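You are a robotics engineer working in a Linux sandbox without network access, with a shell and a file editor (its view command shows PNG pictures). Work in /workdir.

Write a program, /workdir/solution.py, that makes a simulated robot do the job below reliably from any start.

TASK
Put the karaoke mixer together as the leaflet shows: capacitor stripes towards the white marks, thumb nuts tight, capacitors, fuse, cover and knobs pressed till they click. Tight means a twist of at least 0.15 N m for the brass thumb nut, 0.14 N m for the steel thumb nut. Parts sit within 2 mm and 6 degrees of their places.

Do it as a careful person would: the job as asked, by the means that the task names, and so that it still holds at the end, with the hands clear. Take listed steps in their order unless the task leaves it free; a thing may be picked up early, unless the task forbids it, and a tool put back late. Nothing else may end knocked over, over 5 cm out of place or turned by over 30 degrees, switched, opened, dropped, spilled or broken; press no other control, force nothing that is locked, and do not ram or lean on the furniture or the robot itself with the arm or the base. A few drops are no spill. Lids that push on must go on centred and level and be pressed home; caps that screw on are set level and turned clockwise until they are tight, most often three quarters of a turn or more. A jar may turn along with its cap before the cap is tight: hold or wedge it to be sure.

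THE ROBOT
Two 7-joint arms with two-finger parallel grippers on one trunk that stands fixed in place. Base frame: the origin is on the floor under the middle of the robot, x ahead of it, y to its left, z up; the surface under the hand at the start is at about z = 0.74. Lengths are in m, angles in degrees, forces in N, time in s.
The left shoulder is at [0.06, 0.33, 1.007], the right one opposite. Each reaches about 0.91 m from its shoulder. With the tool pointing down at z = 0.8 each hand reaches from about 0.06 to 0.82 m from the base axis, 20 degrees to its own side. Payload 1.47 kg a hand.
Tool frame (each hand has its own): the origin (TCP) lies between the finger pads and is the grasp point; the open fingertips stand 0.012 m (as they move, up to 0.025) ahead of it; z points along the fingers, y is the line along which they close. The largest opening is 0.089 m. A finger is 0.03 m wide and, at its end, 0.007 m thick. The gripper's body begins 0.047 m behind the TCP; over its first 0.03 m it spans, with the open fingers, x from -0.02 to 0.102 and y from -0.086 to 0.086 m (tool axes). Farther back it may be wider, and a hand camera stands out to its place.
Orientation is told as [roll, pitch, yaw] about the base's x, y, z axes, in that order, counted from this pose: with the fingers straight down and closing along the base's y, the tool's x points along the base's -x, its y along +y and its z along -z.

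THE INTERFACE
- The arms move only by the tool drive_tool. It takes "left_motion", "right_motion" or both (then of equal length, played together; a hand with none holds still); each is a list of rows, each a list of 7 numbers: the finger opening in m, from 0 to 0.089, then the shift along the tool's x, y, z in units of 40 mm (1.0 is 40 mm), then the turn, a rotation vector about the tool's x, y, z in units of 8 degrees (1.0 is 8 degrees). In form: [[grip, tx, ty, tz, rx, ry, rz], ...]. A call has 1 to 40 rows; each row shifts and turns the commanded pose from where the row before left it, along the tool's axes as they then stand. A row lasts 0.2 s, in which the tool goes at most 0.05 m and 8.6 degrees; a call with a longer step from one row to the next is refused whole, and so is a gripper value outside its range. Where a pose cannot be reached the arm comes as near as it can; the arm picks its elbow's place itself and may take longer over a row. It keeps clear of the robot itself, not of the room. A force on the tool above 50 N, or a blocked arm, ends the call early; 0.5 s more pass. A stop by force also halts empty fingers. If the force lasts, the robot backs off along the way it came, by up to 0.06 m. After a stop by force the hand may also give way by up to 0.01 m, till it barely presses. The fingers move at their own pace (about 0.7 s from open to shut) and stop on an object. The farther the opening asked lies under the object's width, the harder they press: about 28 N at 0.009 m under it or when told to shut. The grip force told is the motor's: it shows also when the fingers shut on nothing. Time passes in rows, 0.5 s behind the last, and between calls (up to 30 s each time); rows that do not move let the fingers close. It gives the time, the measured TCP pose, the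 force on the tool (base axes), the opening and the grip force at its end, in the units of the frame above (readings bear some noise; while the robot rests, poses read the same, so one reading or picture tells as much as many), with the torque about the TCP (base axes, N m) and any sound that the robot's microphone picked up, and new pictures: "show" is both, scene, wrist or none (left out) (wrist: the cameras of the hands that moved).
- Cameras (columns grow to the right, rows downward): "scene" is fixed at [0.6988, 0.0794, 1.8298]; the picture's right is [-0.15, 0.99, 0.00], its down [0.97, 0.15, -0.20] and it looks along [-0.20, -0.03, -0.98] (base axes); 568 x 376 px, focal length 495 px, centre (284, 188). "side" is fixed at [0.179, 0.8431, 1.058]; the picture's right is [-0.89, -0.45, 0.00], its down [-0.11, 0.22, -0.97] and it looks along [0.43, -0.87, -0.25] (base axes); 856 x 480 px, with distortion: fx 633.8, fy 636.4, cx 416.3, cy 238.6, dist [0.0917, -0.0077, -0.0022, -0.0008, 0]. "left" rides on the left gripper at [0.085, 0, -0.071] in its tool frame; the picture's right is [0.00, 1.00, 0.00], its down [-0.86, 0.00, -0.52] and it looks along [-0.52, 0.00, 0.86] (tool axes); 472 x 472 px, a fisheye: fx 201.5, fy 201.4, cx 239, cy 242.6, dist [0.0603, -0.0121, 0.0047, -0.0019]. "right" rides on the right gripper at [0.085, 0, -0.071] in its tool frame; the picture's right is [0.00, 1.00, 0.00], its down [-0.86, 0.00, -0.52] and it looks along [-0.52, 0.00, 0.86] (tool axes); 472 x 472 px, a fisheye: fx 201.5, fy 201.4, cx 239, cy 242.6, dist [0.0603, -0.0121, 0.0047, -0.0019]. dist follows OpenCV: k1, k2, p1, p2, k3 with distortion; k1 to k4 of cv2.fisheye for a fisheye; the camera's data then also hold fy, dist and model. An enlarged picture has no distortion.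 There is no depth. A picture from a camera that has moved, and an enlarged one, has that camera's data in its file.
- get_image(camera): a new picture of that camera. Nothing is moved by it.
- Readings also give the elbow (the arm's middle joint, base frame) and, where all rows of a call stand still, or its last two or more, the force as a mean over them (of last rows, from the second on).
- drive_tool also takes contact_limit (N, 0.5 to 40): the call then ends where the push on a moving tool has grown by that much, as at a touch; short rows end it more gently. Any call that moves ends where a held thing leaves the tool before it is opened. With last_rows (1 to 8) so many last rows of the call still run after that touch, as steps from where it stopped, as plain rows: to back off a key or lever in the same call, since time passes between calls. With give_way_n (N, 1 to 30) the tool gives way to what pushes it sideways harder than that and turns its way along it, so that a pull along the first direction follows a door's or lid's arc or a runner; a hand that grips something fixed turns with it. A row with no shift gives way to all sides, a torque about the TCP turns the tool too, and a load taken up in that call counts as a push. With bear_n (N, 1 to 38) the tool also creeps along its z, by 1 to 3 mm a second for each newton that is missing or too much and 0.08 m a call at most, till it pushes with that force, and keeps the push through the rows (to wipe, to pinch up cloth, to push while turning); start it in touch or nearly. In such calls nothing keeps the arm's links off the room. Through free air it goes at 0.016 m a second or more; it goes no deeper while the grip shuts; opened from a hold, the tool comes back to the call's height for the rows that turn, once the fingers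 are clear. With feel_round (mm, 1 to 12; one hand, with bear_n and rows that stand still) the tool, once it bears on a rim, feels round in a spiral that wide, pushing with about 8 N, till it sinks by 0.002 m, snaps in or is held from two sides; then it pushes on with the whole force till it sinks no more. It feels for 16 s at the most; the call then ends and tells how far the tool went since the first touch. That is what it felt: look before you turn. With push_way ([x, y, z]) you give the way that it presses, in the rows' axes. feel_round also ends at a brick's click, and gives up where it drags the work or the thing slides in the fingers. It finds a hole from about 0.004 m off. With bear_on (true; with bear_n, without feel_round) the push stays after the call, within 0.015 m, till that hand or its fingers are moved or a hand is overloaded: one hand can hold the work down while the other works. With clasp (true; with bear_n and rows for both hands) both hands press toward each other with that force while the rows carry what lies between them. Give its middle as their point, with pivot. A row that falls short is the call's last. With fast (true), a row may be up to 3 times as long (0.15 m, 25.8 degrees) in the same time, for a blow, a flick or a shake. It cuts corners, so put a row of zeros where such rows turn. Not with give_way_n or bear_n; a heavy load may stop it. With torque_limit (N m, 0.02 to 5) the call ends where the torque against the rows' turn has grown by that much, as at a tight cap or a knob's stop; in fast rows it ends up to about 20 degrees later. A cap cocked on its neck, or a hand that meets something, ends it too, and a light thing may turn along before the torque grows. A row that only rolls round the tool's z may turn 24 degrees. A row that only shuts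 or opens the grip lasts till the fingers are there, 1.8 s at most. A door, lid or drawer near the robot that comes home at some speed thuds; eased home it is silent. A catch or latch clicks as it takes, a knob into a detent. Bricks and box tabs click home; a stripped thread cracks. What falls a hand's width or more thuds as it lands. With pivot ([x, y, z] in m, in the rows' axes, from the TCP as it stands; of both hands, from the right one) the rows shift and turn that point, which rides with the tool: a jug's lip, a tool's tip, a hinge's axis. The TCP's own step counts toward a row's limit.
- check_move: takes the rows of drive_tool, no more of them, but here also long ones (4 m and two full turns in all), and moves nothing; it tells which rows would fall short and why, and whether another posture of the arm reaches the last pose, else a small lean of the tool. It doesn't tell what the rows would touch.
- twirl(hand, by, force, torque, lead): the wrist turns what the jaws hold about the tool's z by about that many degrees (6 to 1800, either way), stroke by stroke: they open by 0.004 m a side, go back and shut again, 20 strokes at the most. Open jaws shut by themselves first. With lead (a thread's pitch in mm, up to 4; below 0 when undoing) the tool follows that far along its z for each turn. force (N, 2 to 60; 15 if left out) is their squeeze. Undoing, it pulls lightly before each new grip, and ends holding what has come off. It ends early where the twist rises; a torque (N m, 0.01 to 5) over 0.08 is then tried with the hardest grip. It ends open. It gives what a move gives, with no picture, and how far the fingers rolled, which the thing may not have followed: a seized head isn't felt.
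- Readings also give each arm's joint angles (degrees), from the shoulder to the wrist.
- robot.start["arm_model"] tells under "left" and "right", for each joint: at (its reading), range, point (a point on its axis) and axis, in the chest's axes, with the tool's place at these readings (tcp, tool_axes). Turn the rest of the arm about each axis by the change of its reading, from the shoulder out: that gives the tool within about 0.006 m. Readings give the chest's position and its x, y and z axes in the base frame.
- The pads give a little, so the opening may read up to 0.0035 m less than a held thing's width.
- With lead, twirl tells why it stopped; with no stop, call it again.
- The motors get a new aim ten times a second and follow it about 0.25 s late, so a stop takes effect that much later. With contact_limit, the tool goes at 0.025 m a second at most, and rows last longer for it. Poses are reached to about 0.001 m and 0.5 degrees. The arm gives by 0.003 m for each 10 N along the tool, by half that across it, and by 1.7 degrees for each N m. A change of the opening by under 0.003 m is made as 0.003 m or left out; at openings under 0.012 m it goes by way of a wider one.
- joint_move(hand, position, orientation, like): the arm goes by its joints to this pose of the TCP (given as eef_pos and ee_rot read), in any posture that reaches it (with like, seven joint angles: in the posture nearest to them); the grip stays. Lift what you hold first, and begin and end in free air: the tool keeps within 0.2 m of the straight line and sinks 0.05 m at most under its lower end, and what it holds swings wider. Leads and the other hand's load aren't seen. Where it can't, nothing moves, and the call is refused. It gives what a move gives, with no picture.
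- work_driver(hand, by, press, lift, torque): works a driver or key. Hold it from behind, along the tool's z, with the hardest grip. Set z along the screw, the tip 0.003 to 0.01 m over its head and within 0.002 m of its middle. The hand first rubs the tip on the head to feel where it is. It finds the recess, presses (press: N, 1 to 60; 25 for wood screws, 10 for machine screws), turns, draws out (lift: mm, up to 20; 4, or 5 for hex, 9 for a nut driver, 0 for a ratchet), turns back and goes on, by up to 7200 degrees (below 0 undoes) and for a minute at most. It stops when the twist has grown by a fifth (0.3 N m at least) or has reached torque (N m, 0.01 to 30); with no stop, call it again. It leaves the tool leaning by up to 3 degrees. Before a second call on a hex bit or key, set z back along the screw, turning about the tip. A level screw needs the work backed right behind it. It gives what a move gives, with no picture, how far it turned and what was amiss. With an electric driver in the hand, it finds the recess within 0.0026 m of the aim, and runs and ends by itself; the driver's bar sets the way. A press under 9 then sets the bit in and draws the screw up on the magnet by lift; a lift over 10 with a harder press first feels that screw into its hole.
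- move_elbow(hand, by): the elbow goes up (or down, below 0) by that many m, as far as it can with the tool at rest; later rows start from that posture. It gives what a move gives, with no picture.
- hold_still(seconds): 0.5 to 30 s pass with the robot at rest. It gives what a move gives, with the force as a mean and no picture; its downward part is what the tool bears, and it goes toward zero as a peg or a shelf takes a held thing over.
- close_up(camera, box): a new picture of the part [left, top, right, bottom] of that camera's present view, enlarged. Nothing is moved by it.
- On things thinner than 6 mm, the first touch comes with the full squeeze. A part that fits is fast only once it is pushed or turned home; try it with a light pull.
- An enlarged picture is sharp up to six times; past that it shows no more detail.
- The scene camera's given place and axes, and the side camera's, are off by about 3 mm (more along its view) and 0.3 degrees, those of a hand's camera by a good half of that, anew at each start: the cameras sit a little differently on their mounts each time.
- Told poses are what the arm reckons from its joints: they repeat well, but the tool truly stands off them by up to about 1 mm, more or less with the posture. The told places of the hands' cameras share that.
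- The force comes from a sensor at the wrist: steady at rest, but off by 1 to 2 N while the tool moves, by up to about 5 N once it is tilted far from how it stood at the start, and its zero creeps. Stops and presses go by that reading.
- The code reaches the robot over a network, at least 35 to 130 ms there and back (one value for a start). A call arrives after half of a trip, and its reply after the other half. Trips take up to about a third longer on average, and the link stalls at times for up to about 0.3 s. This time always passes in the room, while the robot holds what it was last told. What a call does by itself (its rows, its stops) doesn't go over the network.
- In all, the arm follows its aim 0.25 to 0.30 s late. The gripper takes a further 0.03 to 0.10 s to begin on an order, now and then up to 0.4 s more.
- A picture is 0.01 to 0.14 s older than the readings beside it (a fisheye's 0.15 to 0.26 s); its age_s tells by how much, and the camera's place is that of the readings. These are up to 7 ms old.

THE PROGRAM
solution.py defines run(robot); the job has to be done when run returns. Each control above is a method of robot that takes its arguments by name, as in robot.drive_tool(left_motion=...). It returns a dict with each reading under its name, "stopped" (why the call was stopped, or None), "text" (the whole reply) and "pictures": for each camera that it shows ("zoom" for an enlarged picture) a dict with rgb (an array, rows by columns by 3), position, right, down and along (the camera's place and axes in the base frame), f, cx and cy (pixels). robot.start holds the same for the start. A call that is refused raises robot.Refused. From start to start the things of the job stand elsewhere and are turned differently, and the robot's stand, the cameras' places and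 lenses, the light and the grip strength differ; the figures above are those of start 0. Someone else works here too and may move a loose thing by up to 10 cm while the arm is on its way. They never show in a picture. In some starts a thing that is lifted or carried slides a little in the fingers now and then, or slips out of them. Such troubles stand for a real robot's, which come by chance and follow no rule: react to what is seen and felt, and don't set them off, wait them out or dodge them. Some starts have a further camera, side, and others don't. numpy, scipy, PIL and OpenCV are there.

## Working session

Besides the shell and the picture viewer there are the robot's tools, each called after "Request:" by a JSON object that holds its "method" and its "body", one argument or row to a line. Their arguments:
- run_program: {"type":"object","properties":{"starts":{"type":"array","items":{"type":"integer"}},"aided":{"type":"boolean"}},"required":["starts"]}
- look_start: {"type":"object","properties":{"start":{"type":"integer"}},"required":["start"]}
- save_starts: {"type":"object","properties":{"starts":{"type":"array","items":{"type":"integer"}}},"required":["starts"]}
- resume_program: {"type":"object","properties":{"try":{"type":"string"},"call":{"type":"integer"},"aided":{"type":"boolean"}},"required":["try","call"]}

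Start 0 reads:
time_s: 0.0
left_eef_pos: [0.4142, 0.2067, 1.018]
left_ee_rot: [0.1, -0.1, -0.1]
left_force: [0.0, 0.0, 0.0]
left_moment: [0.0, 0.0, 0.0]
left_gripper_width: 0.0888
left_finger_force: 0.1
left_joint angles: [37.9, -20.8, -16.1, 128.4, -6.1, 71.7, -155.4]
left_elbow: [0.0241, 0.377, 1.2992]
right_eef_pos: [0.4209, -0.1919, 1.0347]
right_ee_rot: [0.0, 0.0, 0.0]
right_force: [0.0, 0.0, 0.0]
right_moment: [0.0, 0.0, 0.0]
right_gripper_width: 0.0888
right_finger_force: 0.0
right_joint angles: [80.8, -29.6, -48.4, 123.0, -22.2, 78.6, -139.0]
right_elbow: [0.0801, -0.449, 1.2789]
chest position: [-0.0, 0.0002, 1.0069]
chest axes: [[1.0, -0.0002, 0.0], [0.0002, 1.0, 0.0], [0.0, 0.0, 1.0]]
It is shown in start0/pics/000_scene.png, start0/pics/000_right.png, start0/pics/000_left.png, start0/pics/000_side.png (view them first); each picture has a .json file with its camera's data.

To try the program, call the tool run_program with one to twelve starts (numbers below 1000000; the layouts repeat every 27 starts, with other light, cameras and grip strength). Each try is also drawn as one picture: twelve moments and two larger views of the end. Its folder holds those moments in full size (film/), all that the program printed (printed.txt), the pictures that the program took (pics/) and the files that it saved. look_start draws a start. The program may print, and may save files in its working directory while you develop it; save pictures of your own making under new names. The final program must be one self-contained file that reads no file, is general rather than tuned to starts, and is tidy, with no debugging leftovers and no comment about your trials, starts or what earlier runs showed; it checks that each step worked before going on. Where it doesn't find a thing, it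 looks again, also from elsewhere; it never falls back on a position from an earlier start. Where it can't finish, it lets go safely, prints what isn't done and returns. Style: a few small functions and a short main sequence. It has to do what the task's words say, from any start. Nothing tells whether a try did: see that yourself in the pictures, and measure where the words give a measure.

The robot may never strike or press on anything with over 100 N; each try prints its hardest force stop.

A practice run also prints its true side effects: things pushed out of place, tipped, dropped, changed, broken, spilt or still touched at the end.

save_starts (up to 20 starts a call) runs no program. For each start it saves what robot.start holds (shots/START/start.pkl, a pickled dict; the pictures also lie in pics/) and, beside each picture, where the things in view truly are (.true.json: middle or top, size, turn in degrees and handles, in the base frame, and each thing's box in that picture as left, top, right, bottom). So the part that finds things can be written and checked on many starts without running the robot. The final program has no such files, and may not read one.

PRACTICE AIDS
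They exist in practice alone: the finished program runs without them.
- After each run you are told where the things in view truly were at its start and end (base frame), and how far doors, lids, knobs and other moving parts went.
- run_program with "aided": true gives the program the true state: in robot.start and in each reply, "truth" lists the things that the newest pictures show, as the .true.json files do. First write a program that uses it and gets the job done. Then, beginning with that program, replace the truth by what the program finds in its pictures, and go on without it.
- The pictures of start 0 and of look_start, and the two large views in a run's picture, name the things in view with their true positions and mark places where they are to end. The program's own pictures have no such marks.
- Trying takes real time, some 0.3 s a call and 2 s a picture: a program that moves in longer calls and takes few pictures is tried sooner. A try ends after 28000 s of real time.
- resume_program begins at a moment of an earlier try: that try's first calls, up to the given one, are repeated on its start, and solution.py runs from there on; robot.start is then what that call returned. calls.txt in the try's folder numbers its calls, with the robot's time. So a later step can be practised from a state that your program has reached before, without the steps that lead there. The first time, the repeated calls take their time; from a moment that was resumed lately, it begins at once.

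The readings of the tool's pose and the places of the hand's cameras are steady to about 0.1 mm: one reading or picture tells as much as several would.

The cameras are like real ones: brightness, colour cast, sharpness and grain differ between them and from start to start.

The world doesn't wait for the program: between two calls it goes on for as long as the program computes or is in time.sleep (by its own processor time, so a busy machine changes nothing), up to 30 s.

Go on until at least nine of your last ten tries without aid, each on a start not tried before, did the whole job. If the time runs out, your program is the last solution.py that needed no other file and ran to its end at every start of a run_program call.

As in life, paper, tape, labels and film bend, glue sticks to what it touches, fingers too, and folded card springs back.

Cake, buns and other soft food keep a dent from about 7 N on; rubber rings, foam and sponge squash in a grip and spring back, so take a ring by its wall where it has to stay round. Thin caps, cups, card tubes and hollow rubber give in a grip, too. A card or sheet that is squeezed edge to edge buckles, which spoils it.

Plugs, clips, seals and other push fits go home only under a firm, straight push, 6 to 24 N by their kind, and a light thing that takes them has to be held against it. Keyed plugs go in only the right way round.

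```bash
cd /workdir; ls -laR . | head -50; for f in start0/pics/*.json; do echo $f; cat $f; echo; done; nproc; free -g; python3 -c "import cv2, numpy, scipy; print(cv2.__version__, numpy.__version__, scipy.__version__)"; pip list 2>/dev/null
```

```text
.:
total 16
drwxr-xr-x  4 agent agent 4096 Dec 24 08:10 .
drwxr-xr-x 22 root  root  4096 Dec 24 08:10 ..
drwxr-xr-x  2 agent agent 4096 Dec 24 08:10 pics
drwxr-xr-x  3 agent agent 4096 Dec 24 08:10 start0

./pics:
total 8
drwxr-xr-x 2 agent agent 4096 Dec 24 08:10 .
drwxr-xr-x 4 agent agent 4096 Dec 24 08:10 ..

./start0:
total 12
drwxr-xr-x 3 agent agent 4096 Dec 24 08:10 .
drwxr-xr-x 4 agent agent 4096 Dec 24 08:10 ..
drwxr-xr-x 2 agent agent 4096 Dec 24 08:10 pics

./start0/pics:
total 1564
drwxr-xr-x 2 agent agent   4096 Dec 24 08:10 .
drwxr-xr-x 3 agent agent   4096 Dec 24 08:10 ..
-rw-r--r-- 1 agent agent    271 Jan  1  1970 000_left.json
-rw-r--r-- 1 agent agent 330271 Jan  1  1970 000_left.png
-rw-r--r-- 1 agent agent    275 Jan  1  1970 000_right.json
-rw-r--r-- 1 agent agent 303729 Jan  1  1970 000_right.png
-rw-r--r-- 1 agent agent    198 Jan  1  1970 000_scene.json
-rw-r--r-- 1 agent agent 369881 Jan  1  1970 000_scene.png
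-rw-r--r-- 1 agent agent    275 Jan  1  1970 000_side.json
-rw-r--r-- 1 agent agent 563396 Jan  1  1970 000_side.png
start0/pics/000_left.json
{"position": [0.3288, 0.207, 1.0887], "right": [0.0004, 1.0, 0.0022], "down": [0.8556, -0.0014, 0.5177], "along": [0.5177, 0.0016, -0.8556], "f": 201.5, "cx": 239.0, "cy": 242.6, "fy": 201.4, "dist": [0.0603, -0.0121, 0.0047, -0.0019], "model": "fisheye", "age_s": 0.242}
start0/pics/000_right.json
{"position": [0.3355, -0.1915, 1.1054], "right": [-0.0009, 1.0, -0.0007], "down": [0.8563, 0.0011, 0.5165], "along": [0.5165, -0.0002, -0.8563], "f": 201.5, "cx": 239.0, "cy": 242.6, "fy": 201.4, "dist": [0.0603, -0.0121, 0.0047, -0.0019], "model": "fisheye", "age_s": 0.176}
start0/pics/000_scene.json
{"position": [0.6988, 0.0794, 1.8298], "right": [-0.1508, 0.9886, 0.0], "down": [0.9686, 0.1477, -0.2002], "along": [-0.1979, -0.0302, -0.9798], "f": 495.0, "cx": 284.0, "cy": 188.0, "age_s": 0.049}
start0/pics/000_side.json
{"position": [0.179, 0.8431, 1.058], "right": [-0.8945, -0.4471, 0.0], "down": [-0.1122, 0.2245, -0.968], "along": [0.4328, -0.8659, -0.251], "f": 633.8, "cx": 416.3, "cy": 238.6, "fy": 636.4, "dist": [0.0917, -0.0077, -0.0022, -0.0008, 0], "model": "radial", "age_s": 0.074}
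2
               total        used        free      shared  buff/cache   available
Mem:               3           0           3           0           0           3
Swap:              0           0           0
4.12.0 2.3.5 1.16.1
```

View /workdir/start0/pics/000_scene.png

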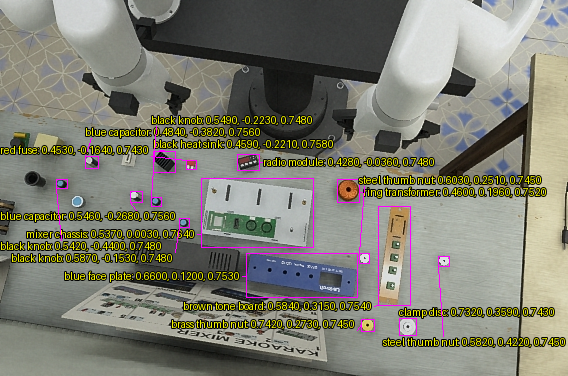

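View /workdir/start0/pics/000_right.png

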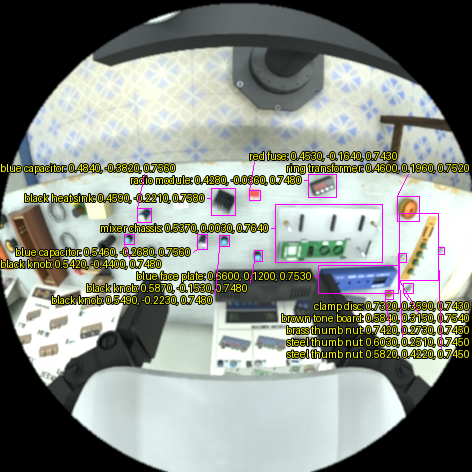

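View /workdir/start0/pics/000_left.png

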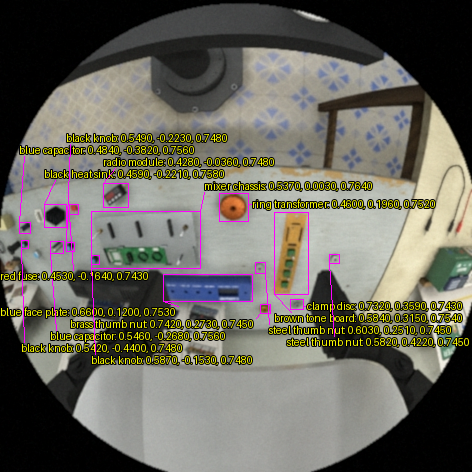

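View /workdir/start0/pics/000_side.png

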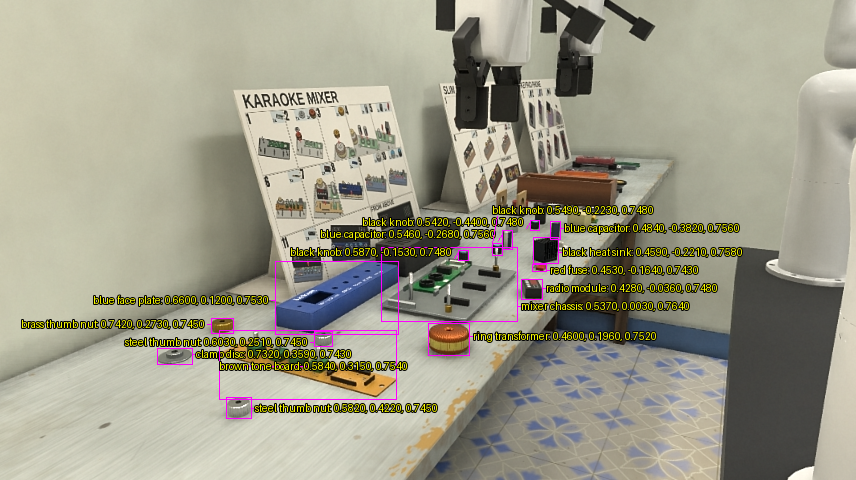

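Request:
{"method": "save_starts", "body": {
  "starts": [0,1,2,3,4,5,6,7,8,9,10,11,12,13,14,15,16,17,18,19]
}}

```text
shots/0: start.pkl, pics/000_scene.true.json, pics/000_right.true.json, pics/000_left.true.json, pics/000_side.true.json
shots/1: start.pkl, pics/000_scene.true.json, pics/000_right.true.json, pics/000_left.true.json, pics/000_side.true.json
shots/2: start.pkl, pics/000_scene.true.json, pics/000_right.true.json, pics/000_left.true.json, pics/000_side.true.json
shots/3: start.pkl, pics/000_scene.true.json, pics/000_right.true.json, pics/000_left.true.json, pics/000_side.true.json
shots/4: start.pkl, pics/000_scene.true.json, pics/000_right.true.json, pics/000_left.true.json, pics/000_side.true.json
shots/5: start.pkl, pics/000_scene.true.json, pics/000_right.true.json, pics/000_left.true.json, pics/000_side.true.json
shots/6: start.pkl, pics/000_scene.true.json, pics/000_right.true.json, pics/000_left.true.json, pics/000_side.true.json
shots/7: start.pkl, pics/000_scene.true.json, pics/000_right.true.json, pics/000_left.true.json, pics/000_side.true.json
shots/8: start.pkl, pics/000_scene.true.json, pics/000_right.true.json, pics/000_left.true.json, pics/000_side.true.json
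shots/9: start.pkl, pics/000_scene.true.json, pics/000_right.true.json, pics/000_left.true.json, pics/000_side.true.json
shots/10: start.pkl, pics/000_scene.true.json, pics/000_right.true.json, pics/000_left.true.json, pics/000_side.true.json
shots/11: start.pkl, pics/000_scene.true.json, pics/000_right.true.json, pics/000_left.true.json, pics/000_side.true.json
shots/12: start.pkl, pics/000_scene.true.json, pics/000_right.true.json, pics/000_left.true.json, pics/000_side.true.json
shots/13: start.pkl, pics/000_scene.true.json, pics/000_right.true.json, pics/000_left.true.json, pics/000_side.true.json
shots/14: start.pkl, pics/000_scene.true.json, pics/000_right.true.json, pics/000_left.true.json, pics/000_side.true.json
shots/15: start.pkl, pics/000_scene.true.json, pics/000_right.true.json, pics/000_left.true.json, pics/000_side.true.json
shots/16: start.pkl, pics/000_scene.true.json, pics/000_right.true.json, pics/000_left.true.json, pics/000_side.true.json
shots/17: start.pkl, pics/000_scene.true.json, pics/000_right.true.json, pics/000_left.true.json, pics/000_side.true.json
shots/18: start.pkl, pics/000_scene.true.json, pics/000_right.true.json, pics/000_left.true.json, pics/000_side.true.json
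shots/19: start.pkl, pics/000_scene.true.json, pics/000_right.true.json, pics/000_left.true.json, pics/000_side.true.json
```

Request:
{"method": "save_starts", "body": {
  "starts": [20,21,22,23,24,25,26]
}}

```text
shots/20: start.pkl, pics/000_scene.true.json, pics/000_right.true.json, pics/000_left.true.json, pics/000_side.true.json
shots/21: start.pkl, pics/000_scene.true.json, pics/000_right.true.json, pics/000_left.true.json, pics/000_side.true.json
shots/22: start.pkl, pics/000_scene.true.json, pics/000_right.true.json, pics/000_left.true.json, pics/000_side.true.json
shots/23: start.pkl, pics/000_scene.true.json, pics/000_right.true.json, pics/000_left.true.json, pics/000_side.true.json
shots/24: start.pkl, pics/000_scene.true.json, pics/000_right.true.json, pics/000_left.true.json, pics/000_side.true.json
shots/25: start.pkl, pics/000_scene.true.json, pics/000_right.true.json, pics/000_left.true.json, pics/000_side.true.json
shots/26: start.pkl, pics/000_scene.true.json, pics/000_right.true.json, pics/000_left.true.json, pics/000_side.true.json
```

```bash
cd /workdir; ls shots/0 shots/0/pics; python3 -c "
import json,pickle
t=json.load(open('shots/0/pics/000_scene.true.json'))
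print(type(t))
for x in (t if isinstance(t,list) else t.items()): print(x)
s=pickle.load(open('shots/0/start.pkl','rb'))
for k,v in s.items():
    if k!='pictures': print(k, v)
print({k:(v if k!='rgb' else v.shape) for k,v in s['pictures']['left'].items()})
"
```

```text
shots/0:
pics
start.pkl

shots/0/pics:
000_left.json
000_left.png
000_left.true.json
000_right.json
000_right.png
000_right.true.json
000_scene.json
000_scene.png
000_scene.true.json
000_side.json
000_side.png
000_side.true.json
<class 'dict'>
('time_s', 0.0)
('things', [{'name': 'mixer chassis', 'centre': [0.537, 0.003, 0.764], 'size': [0.234, 0.128, 0.047], 'yaw': -89.0, 'tilt': 0, 'foot_top_z': [0.74, 0.787], 'box': [201, 178, 313, 247]}, {'name': 'ring transformer', 'centre': [0.46, 0.196, 0.752], 'size': [0.048, 0.048, 0.024], 'yaw': 7.0, 'tilt': 0, 'foot_top_z': [0.74, 0.764], 'box': [337, 179, 359, 202]}, {'name': 'clamp disc', 'centre': [0.732, 0.359, 0.743], 'size': [0.036, 0.034, 0.007], 'yaw': 162.0, 'tilt': 0, 'foot_top_z': [0.74, 0.747], 'box': [399, 318, 416, 335]}, {'name': 'black heat sink', 'centre': [0.459, -0.221, 0.758], 'size': [0.026, 0.034, 0.036], 'yaw': 151.0, 'tilt': 0, 'foot_top_z': [0.74, 0.776], 'box': [153, 151, 175, 172]}, {'name': 'brown tone board', 'centre': [0.584, 0.315, 0.754], 'size': [0.214, 0.042, 0.029], 'yaw': -2.0, 'tilt': 0, 'foot_top_z': [0.74, 0.769], 'box': [378, 206, 410, 305]}, {'name': 'radio module', 'centre': [0.428, -0.036, 0.748], 'size': [0.044, 0.024, 0.017], 'yaw': 115.0, 'tilt': 0, 'foot_top_z': [0.74, 0.757], 'box': [237, 154, 259, 170]}, {'name': 'blue face plate', 'centre': [0.66, 0.12, 0.753], 'size': [0.23, 0.058, 0.027], 'yaw': -90.0, 'tilt': 0, 'foot_top_z': [0.74, 0.767], 'box': [246, 253, 357, 297]}, {'name': 'brass thumb nut', 'centre':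 [0.742, 0.273, 0.745], 'size': [0.025, 0.025, 0.011], 'yaw': 149.0, 'tilt': 0, 'foot_top_z': [0.74, 0.751], 'box': [361, 319, 374, 331]}, {'name': 'blue capacitor', 'centre': [0.546, -0.268, 0.756], 'size': [0.018, 0.018, 0.032], 'yaw': -174.0, 'tilt': 0, 'foot_top_z': [0.74, 0.772], 'box': [130, 191, 142, 202]}, {'name': 'blue capacitor', 'centre': [0.484, -0.382, 0.756], 'size': [0.018, 0.018, 0.032], 'yaw': 118.0, 'tilt': 0, 'foot_top_z': [0.74, 0.772], 'box': [85, 156, 98, 168]}, {'name': 'red fuse', 'centre': [0.453, -0.164, 0.743], 'size': [0.006, 0.019, 0.02], 'yaw': 178.0, 'tilt': 90, 'foot_top_z': [0.74, 0.746], 'box': [186, 160, 196, 169]}, {'name': 'steel thumb nut', 'centre': [0.603, 0.251, 0.745], 'size': [0.02, 0.02, 0.011], 'yaw': 81.0, 'tilt': 0, 'foot_top_z': [0.74, 0.751], 'box': [359, 253, 369, 263]}, {'name': 'steel thumb nut', 'centre': [0.582, 0.422, 0.745], 'size': [0.02, 0.02, 0.011], 'yaw': -164.0, 'tilt': 0, 'foot_top_z': [0.74, 0.751], 'box': [438, 256, 449, 266]}, {'name': 'black knob', 'centre': [0.542, -0.44, 0.748], 'size': [0.017, 0.017, 0.016], 'yaw': -32.0, 'tilt': 0, 'foot_top_z': [0.74, 0.756], 'box': [56, 179, 67, 188]}, {'name': 'black knob', 'centre': [0.587, -0.153, 0.748], 'size': [0.017, 0.017, 0.016], 'yaw': -158.0, 'tilt': 0, 'foot_top_z': [0.74, 0.756], 'box': [179, 218, 189, 227]}, {'name': 'black knob', 'centre': [0.549, -0.223, 0.748], 'size': [0.017, 0.017, 0.016], 'yaw': -90.0, 'tilt': 0, 'foot_top_z': [0.74, 0.756], 'box': [151, 197, 161, 206]}])
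stopped None
text time_s: 0.0
left_eef_pos: [0.4142, 0.2067, 1.018]
left_ee_rot: [0.1, -0.1, -0.1]
left_force: [0.0, 0.0, 0.0]
left_moment: [0.0, 0.0, 0.0]
left_gripper_width: 0.0888
left_finger_force: 0.1
left_joint angles: [37.9, -20.8, -16.1, 128.4, -6.1, 71.7, -155.4]
left_elbow: [0.0241, 0.377, 1.2992]
right_eef_pos: [0.4209, -0.1919, 1.0347]
right_ee_rot: [0.0, 0.0, 0.0]
right_force: [0.0, 0.0, 0.0]
right_moment: [0.0, 0.0, 0.0]
right_gripper_width: 0.0888
right_finger_force: 0.0
right_joint angles: [80.8, -29.6, -48.4, 123.0, -22.2, 78.6, -139.0]
right_elbow: [0.0801, -0.449, 1.2789]
chest position: [-0.0, 0.0002, 1.0069]
chest axes: [[1.0, -0.0002, 0.0], [0.0002, 1.0, 0.0], [0.0, 0.0, 1.0]]
time_s 0.0
left_eef_pos [0.4142, 0.2067, 1.018]
left_ee_rot [0.1, -0.1, -0.1]
left_force [0.0, 0.0, 0.0]
left_moment [0.0, 0.0, 0.0]
left_gripper_width 0.0888
left_finger_force 0.1
left_joint angles [37.9, -20.8, -16.1, 128.4, -6.1, 71.7, -155.4]
left_elbow [0.0241, 0.377, 1.2992]
right_eef_pos [0.4209, -0.1919, 1.0347]
right_ee_rot [0.0, 0.0, 0.0]
right_force [0.0, 0.0, 0.0]
right_moment [0.0, 0.0, 0.0]
right_gripper_width 0.0888
right_finger_force 0.0
right_joint angles [80.8, -29.6, -48.4, 123.0, -22.2, 78.6, -139.0]
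right_elbow [0.0801, -0.449, 1.2789]
chest position [-0.0, 0.0002, 1.0069]
chest axes [[1.0, -0.0002, 0.0], [0.0002, 1.0, 0.0], [0.0, 0.0, 1.0]]
arm_model {'left': {'at': [37.92, -20.84, -16.12, 128.42, -6.14, 71.74, -155.35], 'range': [[-175.0, 175.0], [-116.0, 118.0], [-175.0, 175.0], [-3.0, 181.0], [-175.0, 175.0], [-95.0, 178.0], [-175.0, 175.0]], 'point': [[0.06, 0.33, 0.0], [0.06, 0.33, 0.0], [-0.0222, 0.3941, 0.2738], [0.0239, 0.3766, 0.2918], [0.3447, 0.238, 0.2578], [0.3447, 0.238, 0.2578], [0.4139, 0.2064, 0.1608]], 'axis': [[0.0, 0.0, -1.0], [0.6146, 0.7888, 0.0], [0.2807, -0.2187, -0.9346], [0.3858, 0.9173, -0.0988], [-0.863, 0.3967, 0.313], [0.4185, 0.9082, 0.0027], [-0.0014, -0.0024, 1.0]], 'slides': [False, False, False, False, False, False, False], 'tcp': [0.4141, 0.2068, 0.011], 'tool_axes': [[-1.0, 0.0016, -0.0014], [0.0016, 1.0, 0.0024], [0.0014, 0.0024, -1.0]]}, 'right': {'at': [80.81, -29.62, -48.42, 123.01, -22.17, 78.56, -138.99], 'range': [[-175.0, 175.0], [-116.0, 118.0], [-175.0, 175.0], [-3.0, 181.0], [-175.0, 175.0], [-95.0, 178.0], [-175.0, 175.0]], 'point': [[0.06, -0.33, 0.0], [0.06, -0.33, 0.0], [0.0369, -0.4729, 0.2547], [0.0805, -0.4493, 0.2719], [0.3637, -0.2417, 0.2743], [0.3637, -0.2417, 0.2743], [0.4211, -0.1919, 0.1773]], 'axis': [[0.0, 0.0, 1.0], [-0.9872, 0.1597, 0.0], [-0.0789, -0.4878, 0.8694], [-0.5512, 0.748, 0.3697], [0.7396, 0.6431, -0.1986], [-0.6562, 0.7546, -0.0002], [0.0, -0.0003, -1.0]], 'slides': [False, False, False, False, False, False, False], 'tcp': [0.4211, -0.1919, 0.0275], 'tool_axes': [[-1.0, -0.0001, 0.0], [-0.0001, 1.0, -0.0003], [0.0, -0.0003, -1.0]]}}
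{'position': array([0.3288, 0.207 , 1.0887]), 'right': array([4.0e-04, 1.0e+00, 2.2e-03]), 'down': array([ 0.8556, -0.0014,  0.5177]), 'along': array([ 0.5177,  0.0016, -0.8556]), 'f': 201.5, 'cx': 239.0, 'cy': 242.6, 'fy': 201.4, 'dist': array([ 0.0603, -0.0121,  0.0047, -0.0019]), 'model': 'fisheye', 'age_s': 0.242, 'rgb': (472, 472, 3)}
```

```bash
cd /workdir; mkdir -p dev; cat > dev/table.py <<'E'
import json,pickle,glob
import numpy as np
for s in range(27):
    T={}
    seen=[]
    for f in glob.glob(f'shots/{s}/pics/*.true.json'):
        for t in json.load(open(f))['things']:
            k=(t['name'],tuple(t['centre']))
            if k not in T: T[k]=t
    st=pickle.load(open(f'shots/{s}/start.pkl','rb'))
    short=lambda n:''.join(w[0] for w in n.split())+n.split()[-1][1:3]
    print(s,len(T),list(st['pictures']),st['chest position'],' '.join(f"{short(t['name'])}({t['centre'][0]:.2f},{t['centre'][1]:.2f},{t['yaw']:.0f})" for t in sorted(T.values(),key=lambda t:t['name'])), set(t['foot_top_z'][0] for t in T.values()))
E
python3 dev/table.py
python3 -c "
import cv2,numpy as np
ims=[cv2.imread(f'shots/{s}/pics/000_scene.png') for s in range(1,10)]
print([i.shape for i in ims])
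ims=[cv2.resize(i,(568,376)) for i in ims]
cv2.imwrite('pics/m.png',np.vstack([np.hstack(ims[i:i+3]) for i in (0,3,6)]))
"
```

```text
0 16 ['scene', 'right', 'left', 'side'] [-0.0, 0.0002, 1.0069] bhsin(0.46,-0.22,151) bkno(0.54,-0.44,-32) bkno(0.59,-0.15,-158) bkno(0.55,-0.22,-90) bcap(0.55,-0.27,-174) bcap(0.48,-0.38,118) bfpla(0.66,0.12,-90) btnut(0.74,0.27,149) btboa(0.58,0.32,-2) cdis(0.73,0.36,162) mcha(0.54,0.00,-89) rmod(0.43,-0.04,115) rfus(0.45,-0.16,178) rtra(0.46,0.20,7) stnut(0.60,0.25,81) stnut(0.58,0.42,-164) {0.74}
1 16 ['scene', 'right', 'left', 'side'] [0.0001, -0.0, 1.0068] bhsin(0.62,-0.25,77) bkno(0.63,-0.45,172) bkno(0.52,0.03,-27) bkno(0.70,-0.27,-100) bcap(0.53,-0.06,-140) bcap(0.54,-0.18,47) bfpla(0.76,0.07,-90) btnut(0.80,0.28,-169) btboa(0.54,0.19,-94) cdis(0.68,0.20,-124) mcha(0.65,-0.09,-89) rmod(0.69,-0.36,-135) rfus(0.60,-0.31,-4) rtra(0.63,0.08,-97) stnut(0.72,0.29,143) stnut(0.69,0.10,162) {0.74}
2 16 ['scene', 'right', 'left', 'side'] [-0.0002, -0.0001, 1.0071] bhsin(0.78,-0.36,-36) bkno(0.69,-0.21,121) bkno(0.72,-0.32,-169) bkno(0.55,-0.25,32) bcap(0.54,-0.41,148) bcap(0.62,-0.20,-84) bfpla(0.76,0.12,-90) btnut(0.71,0.27,-7) btboa(0.56,0.24,83) cdis(0.73,0.40,-149) mcha(0.64,-0.04,-95) rmod(0.64,-0.41,95) rfus(0.59,-0.24,126) rtra(0.66,0.18,118) stnut(0.64,0.34,-24) stnut(0.87,0.25,100) {0.74}
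3 16 ['scene', 'right', 'left', 'side'] [-0.0, 0.0001, 1.007] bhsin(0.47,-0.13,-83) bkno(0.76,-0.42,-79) bkno(0.76,-0.36,77) bkno(0.61,-0.26,-75) bcap(0.61,-0.43,-83) bcap(0.65,-0.25,17) bfpla(0.71,0.06,-89) btnut(0.59,0.16,-140) btboa(0.51,0.22,-89) cdis(0.78,0.15,174) mcha(0.59,-0.10,-93) rmod(0.58,-0.31,20) rfus(0.70,-0.38,4) rtra(0.60,0.27,-135) stnut(0.83,0.23,-107) stnut(0.52,0.37,-1) {0.74}
4 16 ['scene', 'right', 'left', 'side'] [0.0001, 0.0002, 1.0069] bhsin(0.67,-0.49,88) bkno(0.62,-0.25,-14) bkno(0.51,-0.02,44) bkno(0.62,-0.35,108) bcap(0.67,-0.30,115) bcap(0.53,-0.23,-29) bfpla(0.76,0.07,-90) btnut(0.71,0.36,-103) btboa(0.58,0.33,118) cdis(0.70,0.24,32) mcha(0.63,-0.10,-89) rmod(0.57,-0.29,101) rfus(0.63,-0.41,98) rtra(0.84,0.20,-92) stnut(0.67,0.05,178) stnut(0.58,0.07,-27) {0.74}
5 16 ['scene', 'right', 'left', 'side'] [0.0, -0.0001, 1.0071] bhsin(0.53,-0.32,73) bkno(0.51,-0.26,44) bkno(0.48,-0.37,-167) bkno(0.43,-0.06,33) bcap(0.56,-0.16,-60) bcap(0.42,-0.36,80) bfpla(0.66,0.22,-92) btnut(0.59,0.23,42) btboa(0.47,0.29,-90) cdis(0.58,0.35,157) mcha(0.53,0.01,-89) rmod(0.66,-0.31,-95) rfus(0.47,-0.30,141) rtra(0.57,0.47,120) stnut(0.74,0.29,55) stnut(0.41,0.34,-169) {0.74}
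6 16 ['scene', 'right', 'left', 'side'] [0.0, -0.0002, 1.007] bhsin(0.62,-0.30,-89) bkno(0.66,-0.35,103) bkno(0.70,-0.53,146) bkno(0.60,-0.41,148) bcap(0.58,-0.26,95) bcap(0.50,-0.08,82) bfpla(0.74,0.06,-98) btnut(0.71,0.21,89) btboa(0.57,0.18,-97) cdis(0.83,0.21,-58) mcha(0.60,-0.10,-89) rmod(0.74,-0.44,2) rfus(0.73,-0.36,156) rtra(0.65,0.12,-94) stnut(0.76,0.28,-21) stnut(0.67,0.33,9) {0.74}
7 16 ['scene', 'right', 'left', 'side'] [0.0001, 0.0, 1.0068] bhsin(0.54,-0.45,-33) bkno(0.53,-0.39,-117) bkno(0.46,-0.46,-179) bkno(0.58,-0.38,-149) bcap(0.48,-0.31,-167) bcap(0.69,-0.41,-28) bfpla(0.70,0.17,9) btnut(0.42,-0.08,129) btboa(0.44,0.15,-91) cdis(0.75,0.28,-176) mcha(0.53,-0.12,-84) rmod(0.57,-0.29,64) rfus(0.43,-0.52,81) rtra(0.53,0.33,158) stnut(0.41,-0.03,-162) stnut(0.51,0.19,-168) {0.74}
8 16 ['scene', 'right', 'left', 'side'] [0.0, -0.0001, 1.007] bhsin(0.58,-0.17,150) bkno(0.53,-0.35,-162) bkno(0.65,-0.15,-158) bkno(0.60,-0.32,-2) bcap(0.60,-0.35,-30) bcap(0.66,-0.31,102) bfpla(0.74,0.18,-87) btnut(0.59,0.21,5) btboa(0.54,0.31,-89) cdis(0.80,0.48,167) mcha(0.62,0.04,-91) rmod(0.63,-0.23,-125) rfus(0.51,0.04,123) rtra(0.66,0.40,92) stnut(0.64,0.24,144) stnut(0.81,0.27,-62) {0.74}
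9 16 ['scene', 'right', 'left', 'side'] [-0.0001, -0.0, 1.0072] bhsin(0.61,-0.24,-161) bkno(0.69,-0.24,26) bkno(0.56,0.09,59) bkno(0.60,-0.02,-98) bcap(0.65,-0.35,-61) bcap(0.71,-0.19,134) bfpla(0.81,0.12,-90) btnut(0.72,0.40,135) btboa(0.62,0.26,-89) cdis(0.83,0.30,124) mcha(0.70,-0.03,-90) rmod(0.75,-0.40,137) rfus(0.69,-0.28,73) rtra(0.70,0.19,11) stnut(0.56,0.31,-128) stnut(0.73,0.45,64) {0.74}
10 16 ['scene', 'right', 'left', 'side'] [-0.0, 0.0001, 1.007] bhsin(0.60,-0.52,-14) bkno(0.64,-0.41,-115) bkno(0.49,-0.30,-57) bkno(0.58,-0.29,-128) bcap(0.54,-0.31,-110) bcap(0.64,-0.31,94) bfpla(0.70,0.04,-91) btnut(0.77,0.16,145) btboa(0.49,0.17,-94) cdis(0.69,0.32,-50) mcha(0.57,-0.11,-97) rmod(0.69,-0.51,30) rfus(0.46,-0.06,77) rtra(0.61,0.06,-68) stnut(0.58,0.13,43) stnut(0.84,0.12,-77) {0.74}
11 16 ['scene', 'right', 'left', 'side'] [-0.0, -0.0, 1.007] bhsin(0.75,-0.40,-142) bkno(0.70,-0.31,162) bkno(0.52,-0.45,-130) bkno(0.57,-0.26,63) bcap(0.49,-0.41,158) bcap(0.67,-0.44,28) bfpla(0.67,0.04,-93) btnut(0.69,0.39,-143) btboa(0.45,0.22,90) cdis(0.80,0.32,137) mcha(0.49,-0.08,-88) rmod(0.53,-0.35,87) rfus(0.68,-0.37,-139) rtra(0.53,0.16,-20) stnut(0.78,0.20,161) stnut(0.54,0.09,145) {0.74}
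12 16 ['scene', 'right', 'left', 'side'] [0.0001, -0.0, 1.0072] bhsin(0.74,-0.41,170) bkno(0.52,-0.22,120) bkno(0.59,-0.47,162) bkno(0.70,-0.30,-114) bcap(0.54,-0.31,113) bcap(0.66,-0.39,-112) bfpla(0.78,0.06,-90) btnut(0.63,0.32,-29) btboa(0.79,0.31,92) cdis(0.58,0.20,-46) mcha(0.64,-0.10,-96) rmod(0.52,-0.12,168) rfus(0.73,-0.36,-73) rtra(0.64,0.07,88) stnut(0.59,0.15,83) stnut(0.53,0.07,-107) {0.74}
13 16 ['scene', 'right', 'left', 'side'] [0.0001, 0.0001, 1.0069] bhsin(0.66,-0.38,125) bkno(0.51,-0.19,135) bkno(0.51,-0.24,-26) bkno(0.60,-0.31,101) bcap(0.58,-0.15,67) bcap(0.69,-0.43,115) bfpla(0.66,0.12,-90) btnut(0.63,0.31,0) btboa(0.51,0.34,-59) cdis(0.55,0.18,-176) mcha(0.54,0.01,-86) rmod(0.43,-0.05,-10) rfus(0.54,-0.31,133) rtra(0.75,0.29,-71) stnut(0.49,0.17,56) stnut(0.42,0.13,71) {0.74}
14 16 ['scene', 'right', 'left', 'side'] [0.0002, -0.0001, 1.0072] bhsin(0.71,-0.45,-180) bkno(0.65,-0.29,89) bkno(0.51,-0.40,12) bkno(0.75,-0.02,-94) bcap(0.63,-0.38,-86) bcap(0.61,-0.32,71) bfpla(0.75,0.15,-83) btnut(0.84,0.23,-151) btboa(0.54,0.21,-93) cdis(0.66,0.17,-90) mcha(0.59,-0.12,110) rmod(0.57,-0.41,-68) rfus(0.70,-0.51,145) rtra(0.66,0.06,-93) stnut(0.90,0.19,166) stnut(0.68,0.31,-34) {0.74}
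15 16 ['scene', 'right', 'left', 'side'] [0.0, -0.0, 1.0071] bhsin(0.63,-0.29,167) bkno(0.64,-0.36,-152) bkno(0.47,-0.02,37) bkno(0.57,-0.16,-130) bcap(0.59,-0.20,21) bcap(0.50,-0.12,52) bfpla(0.70,0.20,-88) btnut(0.62,0.31,-39) btboa(0.50,0.31,-89) cdis(0.79,0.42,68) mcha(0.57,0.03,-90) rmod(0.51,-0.18,179) rfus(0.47,-0.35,100) rtra(0.71,0.45,112) stnut(0.48,0.14,-94) stnut(0.60,0.25,114) {0.74}
16 16 ['scene', 'right', 'left', 'side'] [-0.0001, -0.0001, 1.0069] bhsin(0.55,-0.31,83) bkno(0.56,-0.46,-138) bkno(0.47,-0.20,-51) bkno(0.73,-0.41,104) bcap(0.58,0.07,-128) bcap(0.48,-0.16,11) bfpla(0.71,0.02,-90) btnut(0.61,0.26,-83) btboa(0.52,0.18,-89) cdis(0.72,0.18,-9) mcha(0.57,-0.12,-90) rmod(0.57,-0.40,-96) rfus(0.58,-0.26,10) rtra(0.62,0.17,56) stnut(0.65,0.09,117) stnut(0.61,0.03,-172) {0.74}
17 16 ['scene', 'right', 'left', 'side'] [-0.0, 0.0001, 1.0071] bhsin(0.65,-0.40,96) bkno(0.58,-0.32,145) bkno(0.43,-0.44,-3) bkno(0.42,-0.20,-163) bcap(0.53,-0.26,109) bcap(0.59,-0.25,-25) bfpla(0.66,0.07,-90) btnut(0.52,0.19,155) btboa(0.45,0.23,-87) cdis(0.41,0.04,146) mcha(0.53,-0.07,-90) rmod(0.56,-0.41,117) rfus(0.72,-0.37,141) rtra(0.57,0.10,-135) stnut(0.56,0.31,-136) stnut(0.63,0.26,65) {0.74}
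18 16 ['scene', 'right', 'left', 'side'] [-0.0001, 0.0, 1.0071] bhsin(0.52,-0.25,101) bkno(0.49,-0.06,-55) bkno(0.65,-0.41,-103) bkno(0.64,-0.20,65) bcap(0.69,-0.42,83) bcap(0.52,-0.43,-74) bfpla(0.71,0.07,-90) btnut(0.68,0.27,95) btboa(0.54,0.34,81) cdis(0.70,0.35,-97) mcha(0.59,-0.04,-90) rmod(0.58,-0.33,-178) rfus(0.85,-0.31,54) rtra(0.54,0.16,-158) stnut(0.48,0.18,-92) stnut(0.47,0.10,38) {0.74}
19 16 ['scene', 'right', 'left', 'side'] [0.0001, -0.0001, 1.0071] bhsin(0.53,-0.27,-146) bkno(0.60,0.09,-168) bkno(0.77,-0.38,28) bkno(0.60,-0.40,90) bcap(0.66,-0.38,16) bcap(0.60,-0.47,-165) bfpla(0.71,0.07,-90) btnut(0.48,0.04,-160) btboa(0.52,0.21,-88) cdis(0.61,0.14,10) mcha(0.57,-0.07,-90) rmod(0.61,-0.28,74) rfus(0.66,-0.12,-18) rtra(0.78,0.24,168) stnut(0.45,0.18,-14) stnut(0.67,0.24,126) {0.74}
20 16 ['scene', 'right', 'left', 'side'] [0.0, 0.0, 1.0071] bhsin(0.78,-0.30,-79) bkno(0.53,-0.38,-38) bkno(0.60,-0.33,-91) bkno(0.43,-0.19,137) bcap(0.42,0.02,154) bcap(0.66,-0.37,16) bfpla(0.66,0.14,-95) btnut(0.62,0.33,-25) btboa(0.48,0.33,-68) cdis(0.74,0.24,-126) mcha(0.53,-0.02,-90) rmod(0.54,-0.29,90) rfus(0.66,-0.31,3) rtra(0.62,0.46,49) stnut(0.68,0.33,-109) stnut(0.49,0.14,-166) {0.74}
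21 16 ['scene', 'right', 'left', 'side'] [-0.0001, -0.0, 1.007] bhsin(0.71,-0.36,1) bkno(0.64,-0.29,-109) bkno(0.57,-0.35,-85) bkno(0.72,-0.29,122) bcap(0.64,-0.35,-165) bcap(0.88,-0.38,72) bfpla(0.80,-0.01,-88) btnut(0.91,0.17,14) btboa(0.58,0.17,-93) cdis(0.72,0.23,-115) mcha(0.69,-0.14,-91) rmod(0.58,-0.14,-66) rfus(0.75,-0.40,19) rtra(0.71,0.07,178) stnut(0.75,0.14,-61) stnut(0.73,0.30,-1) {0.74}
22 16 ['scene', 'right', 'left', 'side'] [-0.0, 0.0001, 1.0071] bhsin(0.85,-0.35,104) bkno(0.57,-0.04,-62) bkno(0.75,-0.11,-180) bkno(0.76,-0.35,40) bcap(0.66,-0.23,115) bcap(0.59,-0.31,90) bfpla(0.81,0.14,-91) btnut(0.68,0.47,136) btboa(0.62,0.29,-90) cdis(0.57,0.12,16) mcha(0.68,0.05,-90) rmod(0.72,-0.19,7) rfus(0.57,0.06,-80) rtra(0.87,0.34,147) stnut(0.77,0.36,-57) stnut(0.56,0.34,154) {0.74}
23 16 ['scene', 'right', 'left', 'side'] [-0.0002, -0.0001, 1.0069] bhsin(0.49,-0.30,73) bkno(0.59,-0.45,127) bkno(0.59,-0.54,74) bkno(0.48,-0.52,-125) bcap(0.65,-0.35,-162) bcap(0.56,-0.38,-130) bfpla(0.71,0.02,-90) btnut(0.80,0.25,54) btboa(0.54,0.08,-94) cdis(0.71,0.26,26) mcha(0.60,-0.16,-88) rmod(0.79,-0.39,2) rfus(0.60,-0.50,-75) rtra(0.63,0.06,-119) stnut(0.61,0.14,11) stnut(0.72,0.19,-109) {0.74}
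24 16 ['scene', 'right', 'left', 'side'] [0.0001, 0.0001, 1.007] bhsin(0.68,-0.16,-157) bkno(0.50,-0.17,-38) bkno(0.56,-0.18,13) bkno(0.48,-0.25,-65) bcap(0.63,-0.32,-169) bcap(0.57,-0.32,-18) bfpla(0.70,0.15,-92) btnut(0.67,0.41,-135) btboa(0.48,0.27,-89) cdis(0.60,0.17,53) mcha(0.57,0.00,-90) rmod(0.74,-0.33,75) rfus(0.51,-0.37,-127) rtra(0.70,-0.06,-66) stnut(0.55,0.34,-18) stnut(0.80,0.30,-80) {0.74}
25 16 ['scene', 'right', 'left', 'side'] [-0.0001, -0.0, 1.007] bhsin(0.47,-0.00,-78) bkno(0.57,-0.27,-170) bkno(0.62,-0.26,-78) bkno(0.47,-0.20,83) bcap(0.47,0.09,-127) bcap(0.48,-0.16,-38) bfpla(0.71,0.17,-90) btnut(0.62,0.31,23) btboa(0.50,0.28,-99) cdis(0.60,0.46,136) mcha(0.57,-0.01,-92) rmod(0.78,-0.31,122) rfus(0.48,-0.09,-78) rtra(0.80,0.38,-54) stnut(0.62,0.25,-158) stnut(0.63,0.19,78) {0.74}
26 16 ['scene', 'right', 'left', 'side'] [0.0, -0.0, 1.0071] bhsin(0.57,-0.13,-48) bkno(0.68,-0.21,-132) bkno(0.62,-0.21,-136) bkno(0.54,-0.09,-100) bcap(0.56,-0.33,-100) bcap(0.52,0.01,154) bfpla(0.76,0.17,-90) btnut(0.54,0.28,-133) btboa(0.70,0.43,-97) cdis(0.54,0.20,-49) mcha(0.64,0.03,-87) rmod(0.57,-0.20,-84) rfus(0.53,0.06,-65) rtra(0.87,0.32,154) stnut(0.60,0.19,-92) stnut(0.68,0.20,-79) {0.74}
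[(376, 568, 3), (376, 568, 3), (376, 568, 3), (376, 568, 3), (376, 568, 3), (376, 568, 3), (376, 568, 3), (376, 568, 3), (376, 568, 3)]
```

View /workdir/pics/m.png

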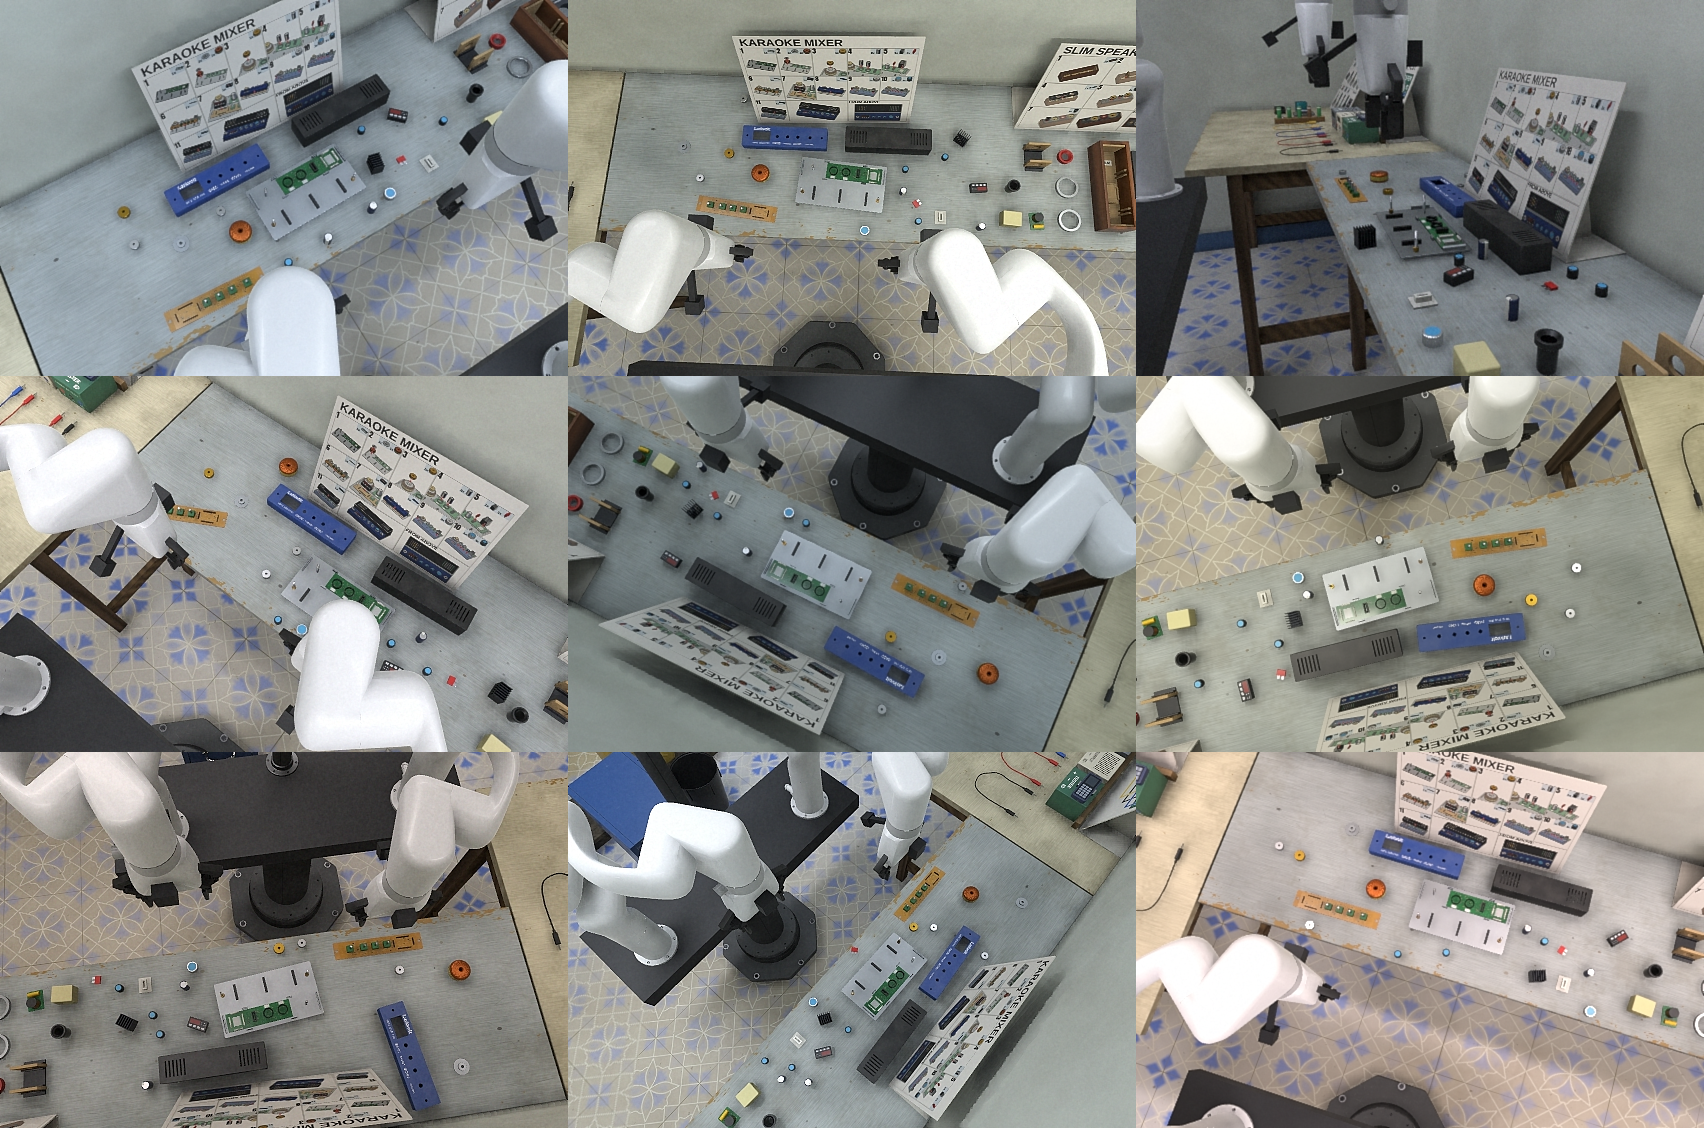

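```bash
cd /workdir; cat > solution.py <<'E'
import numpy as np, cv2, time
from scipy.spatial.transform import Rotation as Ro
R0=np.diag([-1.,1,-1])
def run(robot):
    t=time.time()
    for box in ([160,30,370,135],[160,45,260,125],[255,45,365,125],[165,48,225,78],[215,48,285,80],[275,48,355,80]):
        r=robot.close_up(camera='scene',box=box)
        z=r['pictures']['zoom']; print({k:(v if k!='rgb' else v.shape) for k,v in z.items()}, time.time()-t)
    print(r['text']); print(r.keys())
E
```

```text
(no output)
```

Request:
{"method": "run_program", "body": {
  "starts": [2],
  "aided": true
}}

```text
start 2: the program ran to its end; ended at 0 s after 6 calls; force stops 0; side effects: none; picture: runs/003_start2/film.png
truly, at the start (base frame, m): mixer chassis middle [0.638, -0.04, 0.764], turned -95.0 degrees; ring transformer middle [0.658, 0.179, 0.752], turned 118.0 degrees; clamp disc middle [0.728, 0.399, 0.743], turned -149.0 degrees; black heat sink middle [0.778, -0.363, 0.758], turned -36.0 degrees; brown tone board middle [0.561, 0.237, 0.754], turned 83.0 degrees; radio module middle [0.642, -0.406, 0.748], turned 95.0 degrees; blue face plate middle [0.76, 0.12, 0.753], turned -90.0 degrees; brass thumb nut middle [0.713, 0.271, 0.745], turned -7.0 degrees; blue capacitor middle [0.537, -0.408, 0.756], turned 148.0 degrees; blue capacitor middle [0.623, -0.204, 0.756], turned -84.0 degrees; red fuse middle [0.595, -0.244, 0.743], turned 126.0 degrees; steel thumb nut middle [0.64, 0.341, 0.745], turned -24.0 degrees; steel thumb nut middle [0.874, 0.247, 0.745], turned 100.0 degrees; black knob middle [0.686, -0.21, 0.748], turned 121.0 degrees; black knob middle [0.725, -0.318, 0.748], turned -169.0 degrees; black knob middle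 [0.546, -0.246, 0.748], turned 32.0 degrees
truly, at the end (base frame, m): mixer chassis middle [0.638, -0.04, 0.764], turned -95.0 degrees; ring transformer middle [0.658, 0.179, 0.752], turned 118.0 degrees; clamp disc middle [0.728, 0.399, 0.743], turned -149.0 degrees; black heat sink middle [0.778, -0.363, 0.758], turned -36.0 degrees; brown tone board middle [0.561, 0.237, 0.754], turned 83.0 degrees; radio module middle [0.642, -0.406, 0.748], turned 95.0 degrees; blue face plate middle [0.76, 0.12, 0.753], turned -90.0 degrees; brass thumb nut middle [0.713, 0.271, 0.745], turned -7.0 degrees; blue capacitor middle [0.537, -0.408, 0.756], turned 148.0 degrees; blue capacitor middle [0.623, -0.204, 0.756], turned -84.0 degrees; red fuse middle [0.595, -0.244, 0.743], turned 126.0 degrees; steel thumb nut middle [0.64, 0.341, 0.745], turned -24.0 degrees; steel thumb nut middle [0.874, 0.247, 0.745], turned 100.0 degrees; black knob middle [0.686, -0.21, 0.748], turned 121.0 degrees; black knob middle [0.725, -0.318, 0.748], turned -169.0 degrees; black knob middle [0.546, -0.246, 0.748], turned 32.0 degrees
{'position': array([ 0.3767, -0.0738,  1.8597]), 'right': array([ 0.041 , -0.9992,  0.    ]), 'down': array([-0.9748, -0.04  , -0.2196]), 'along': array([ 0.2195,  0.009 , -0.9756]), 'f': 1149.0, 'cx': 335.4, 'cy': 473.4, 'age_s': 0.087, 'rgb': (376, 568, 3)} 1.0513570308685303
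{'position': array([ 0.3767, -0.0738,  1.8597]), 'right': array([ 0.041 , -0.9992,  0.    ]), 'down': array([-0.9748, -0.04  , -0.2196]), 'along': array([ 0.2195,  0.009 , -0.9756]), 'f': 1996.6, 'cx': 631.8, 'cy': 672.1, 'age_s': 0.09, 'rgb': (376, 568, 3)} 1.772709608078003
{'position': array([ 0.3767, -0.0738,  1.8597]), 'right': array([ 0.041 , -0.9992,  0.    ]), 'down': array([-0.9748, -0.04  , -0.2196]), 'along': array([ 0.2195,  0.009 , -0.9756]), 'f': 1996.6, 'cx': 161.8, 'cy': 672.1, 'age_s': 0.084, 'rgb': (376, 568, 3)} 2.2668278217315674
{'position': array([ 0.3767, -0.0738,  1.8597]), 'right': array([ 0.041 , -0.9992,  0.    ]), 'down': array([-0.9748, -0.04  , -0.2196]), 'along': array([ 0.2195,  0.009 , -0.9756]), 'f': 4021.5, 'cx': 1126.5, 'cy': 1371.3, 'age_s': 0.077, 'rgb': (376, 568, 3)} 2.8043408393859863
{'position': array([ 0.3767, -0.0738,  1.8597]), 'right': array([ 0.041 , -0.9992,  0.    ]), 'down': array([-0.9748, -0.04  , -0.2196]), 'along': array([ 0.2195,  0.009 , -0.9756]), 'f': 3447.0, 'cx': 559.9, 'cy': 1194.2, 'age_s': 0.07, 'rgb': (376, 568, 3)} 3.3470535278320312
{'position': array([ 0.3767, -0.0738,  1.8597]), 'right': array([ 0.041 , -0.9992,  0.    ]), 'down': array([-0.9748, -0.04  , -0.2196]), 'along': array([ 0.2195,  0.009 , -0.9756]), 'f': 3016.2, 'cx': 63.9, 'cy': 1068.4, 'age_s': 0.064, 'rgb': (376, 568, 3)} 3.9293031692504883
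7.10 times; it has an f, cx and cy of its own
dict_keys(['stopped', 'text', '7.10 times; it has an f, cx and cy of its own', 'truth', 'pictures'])
```

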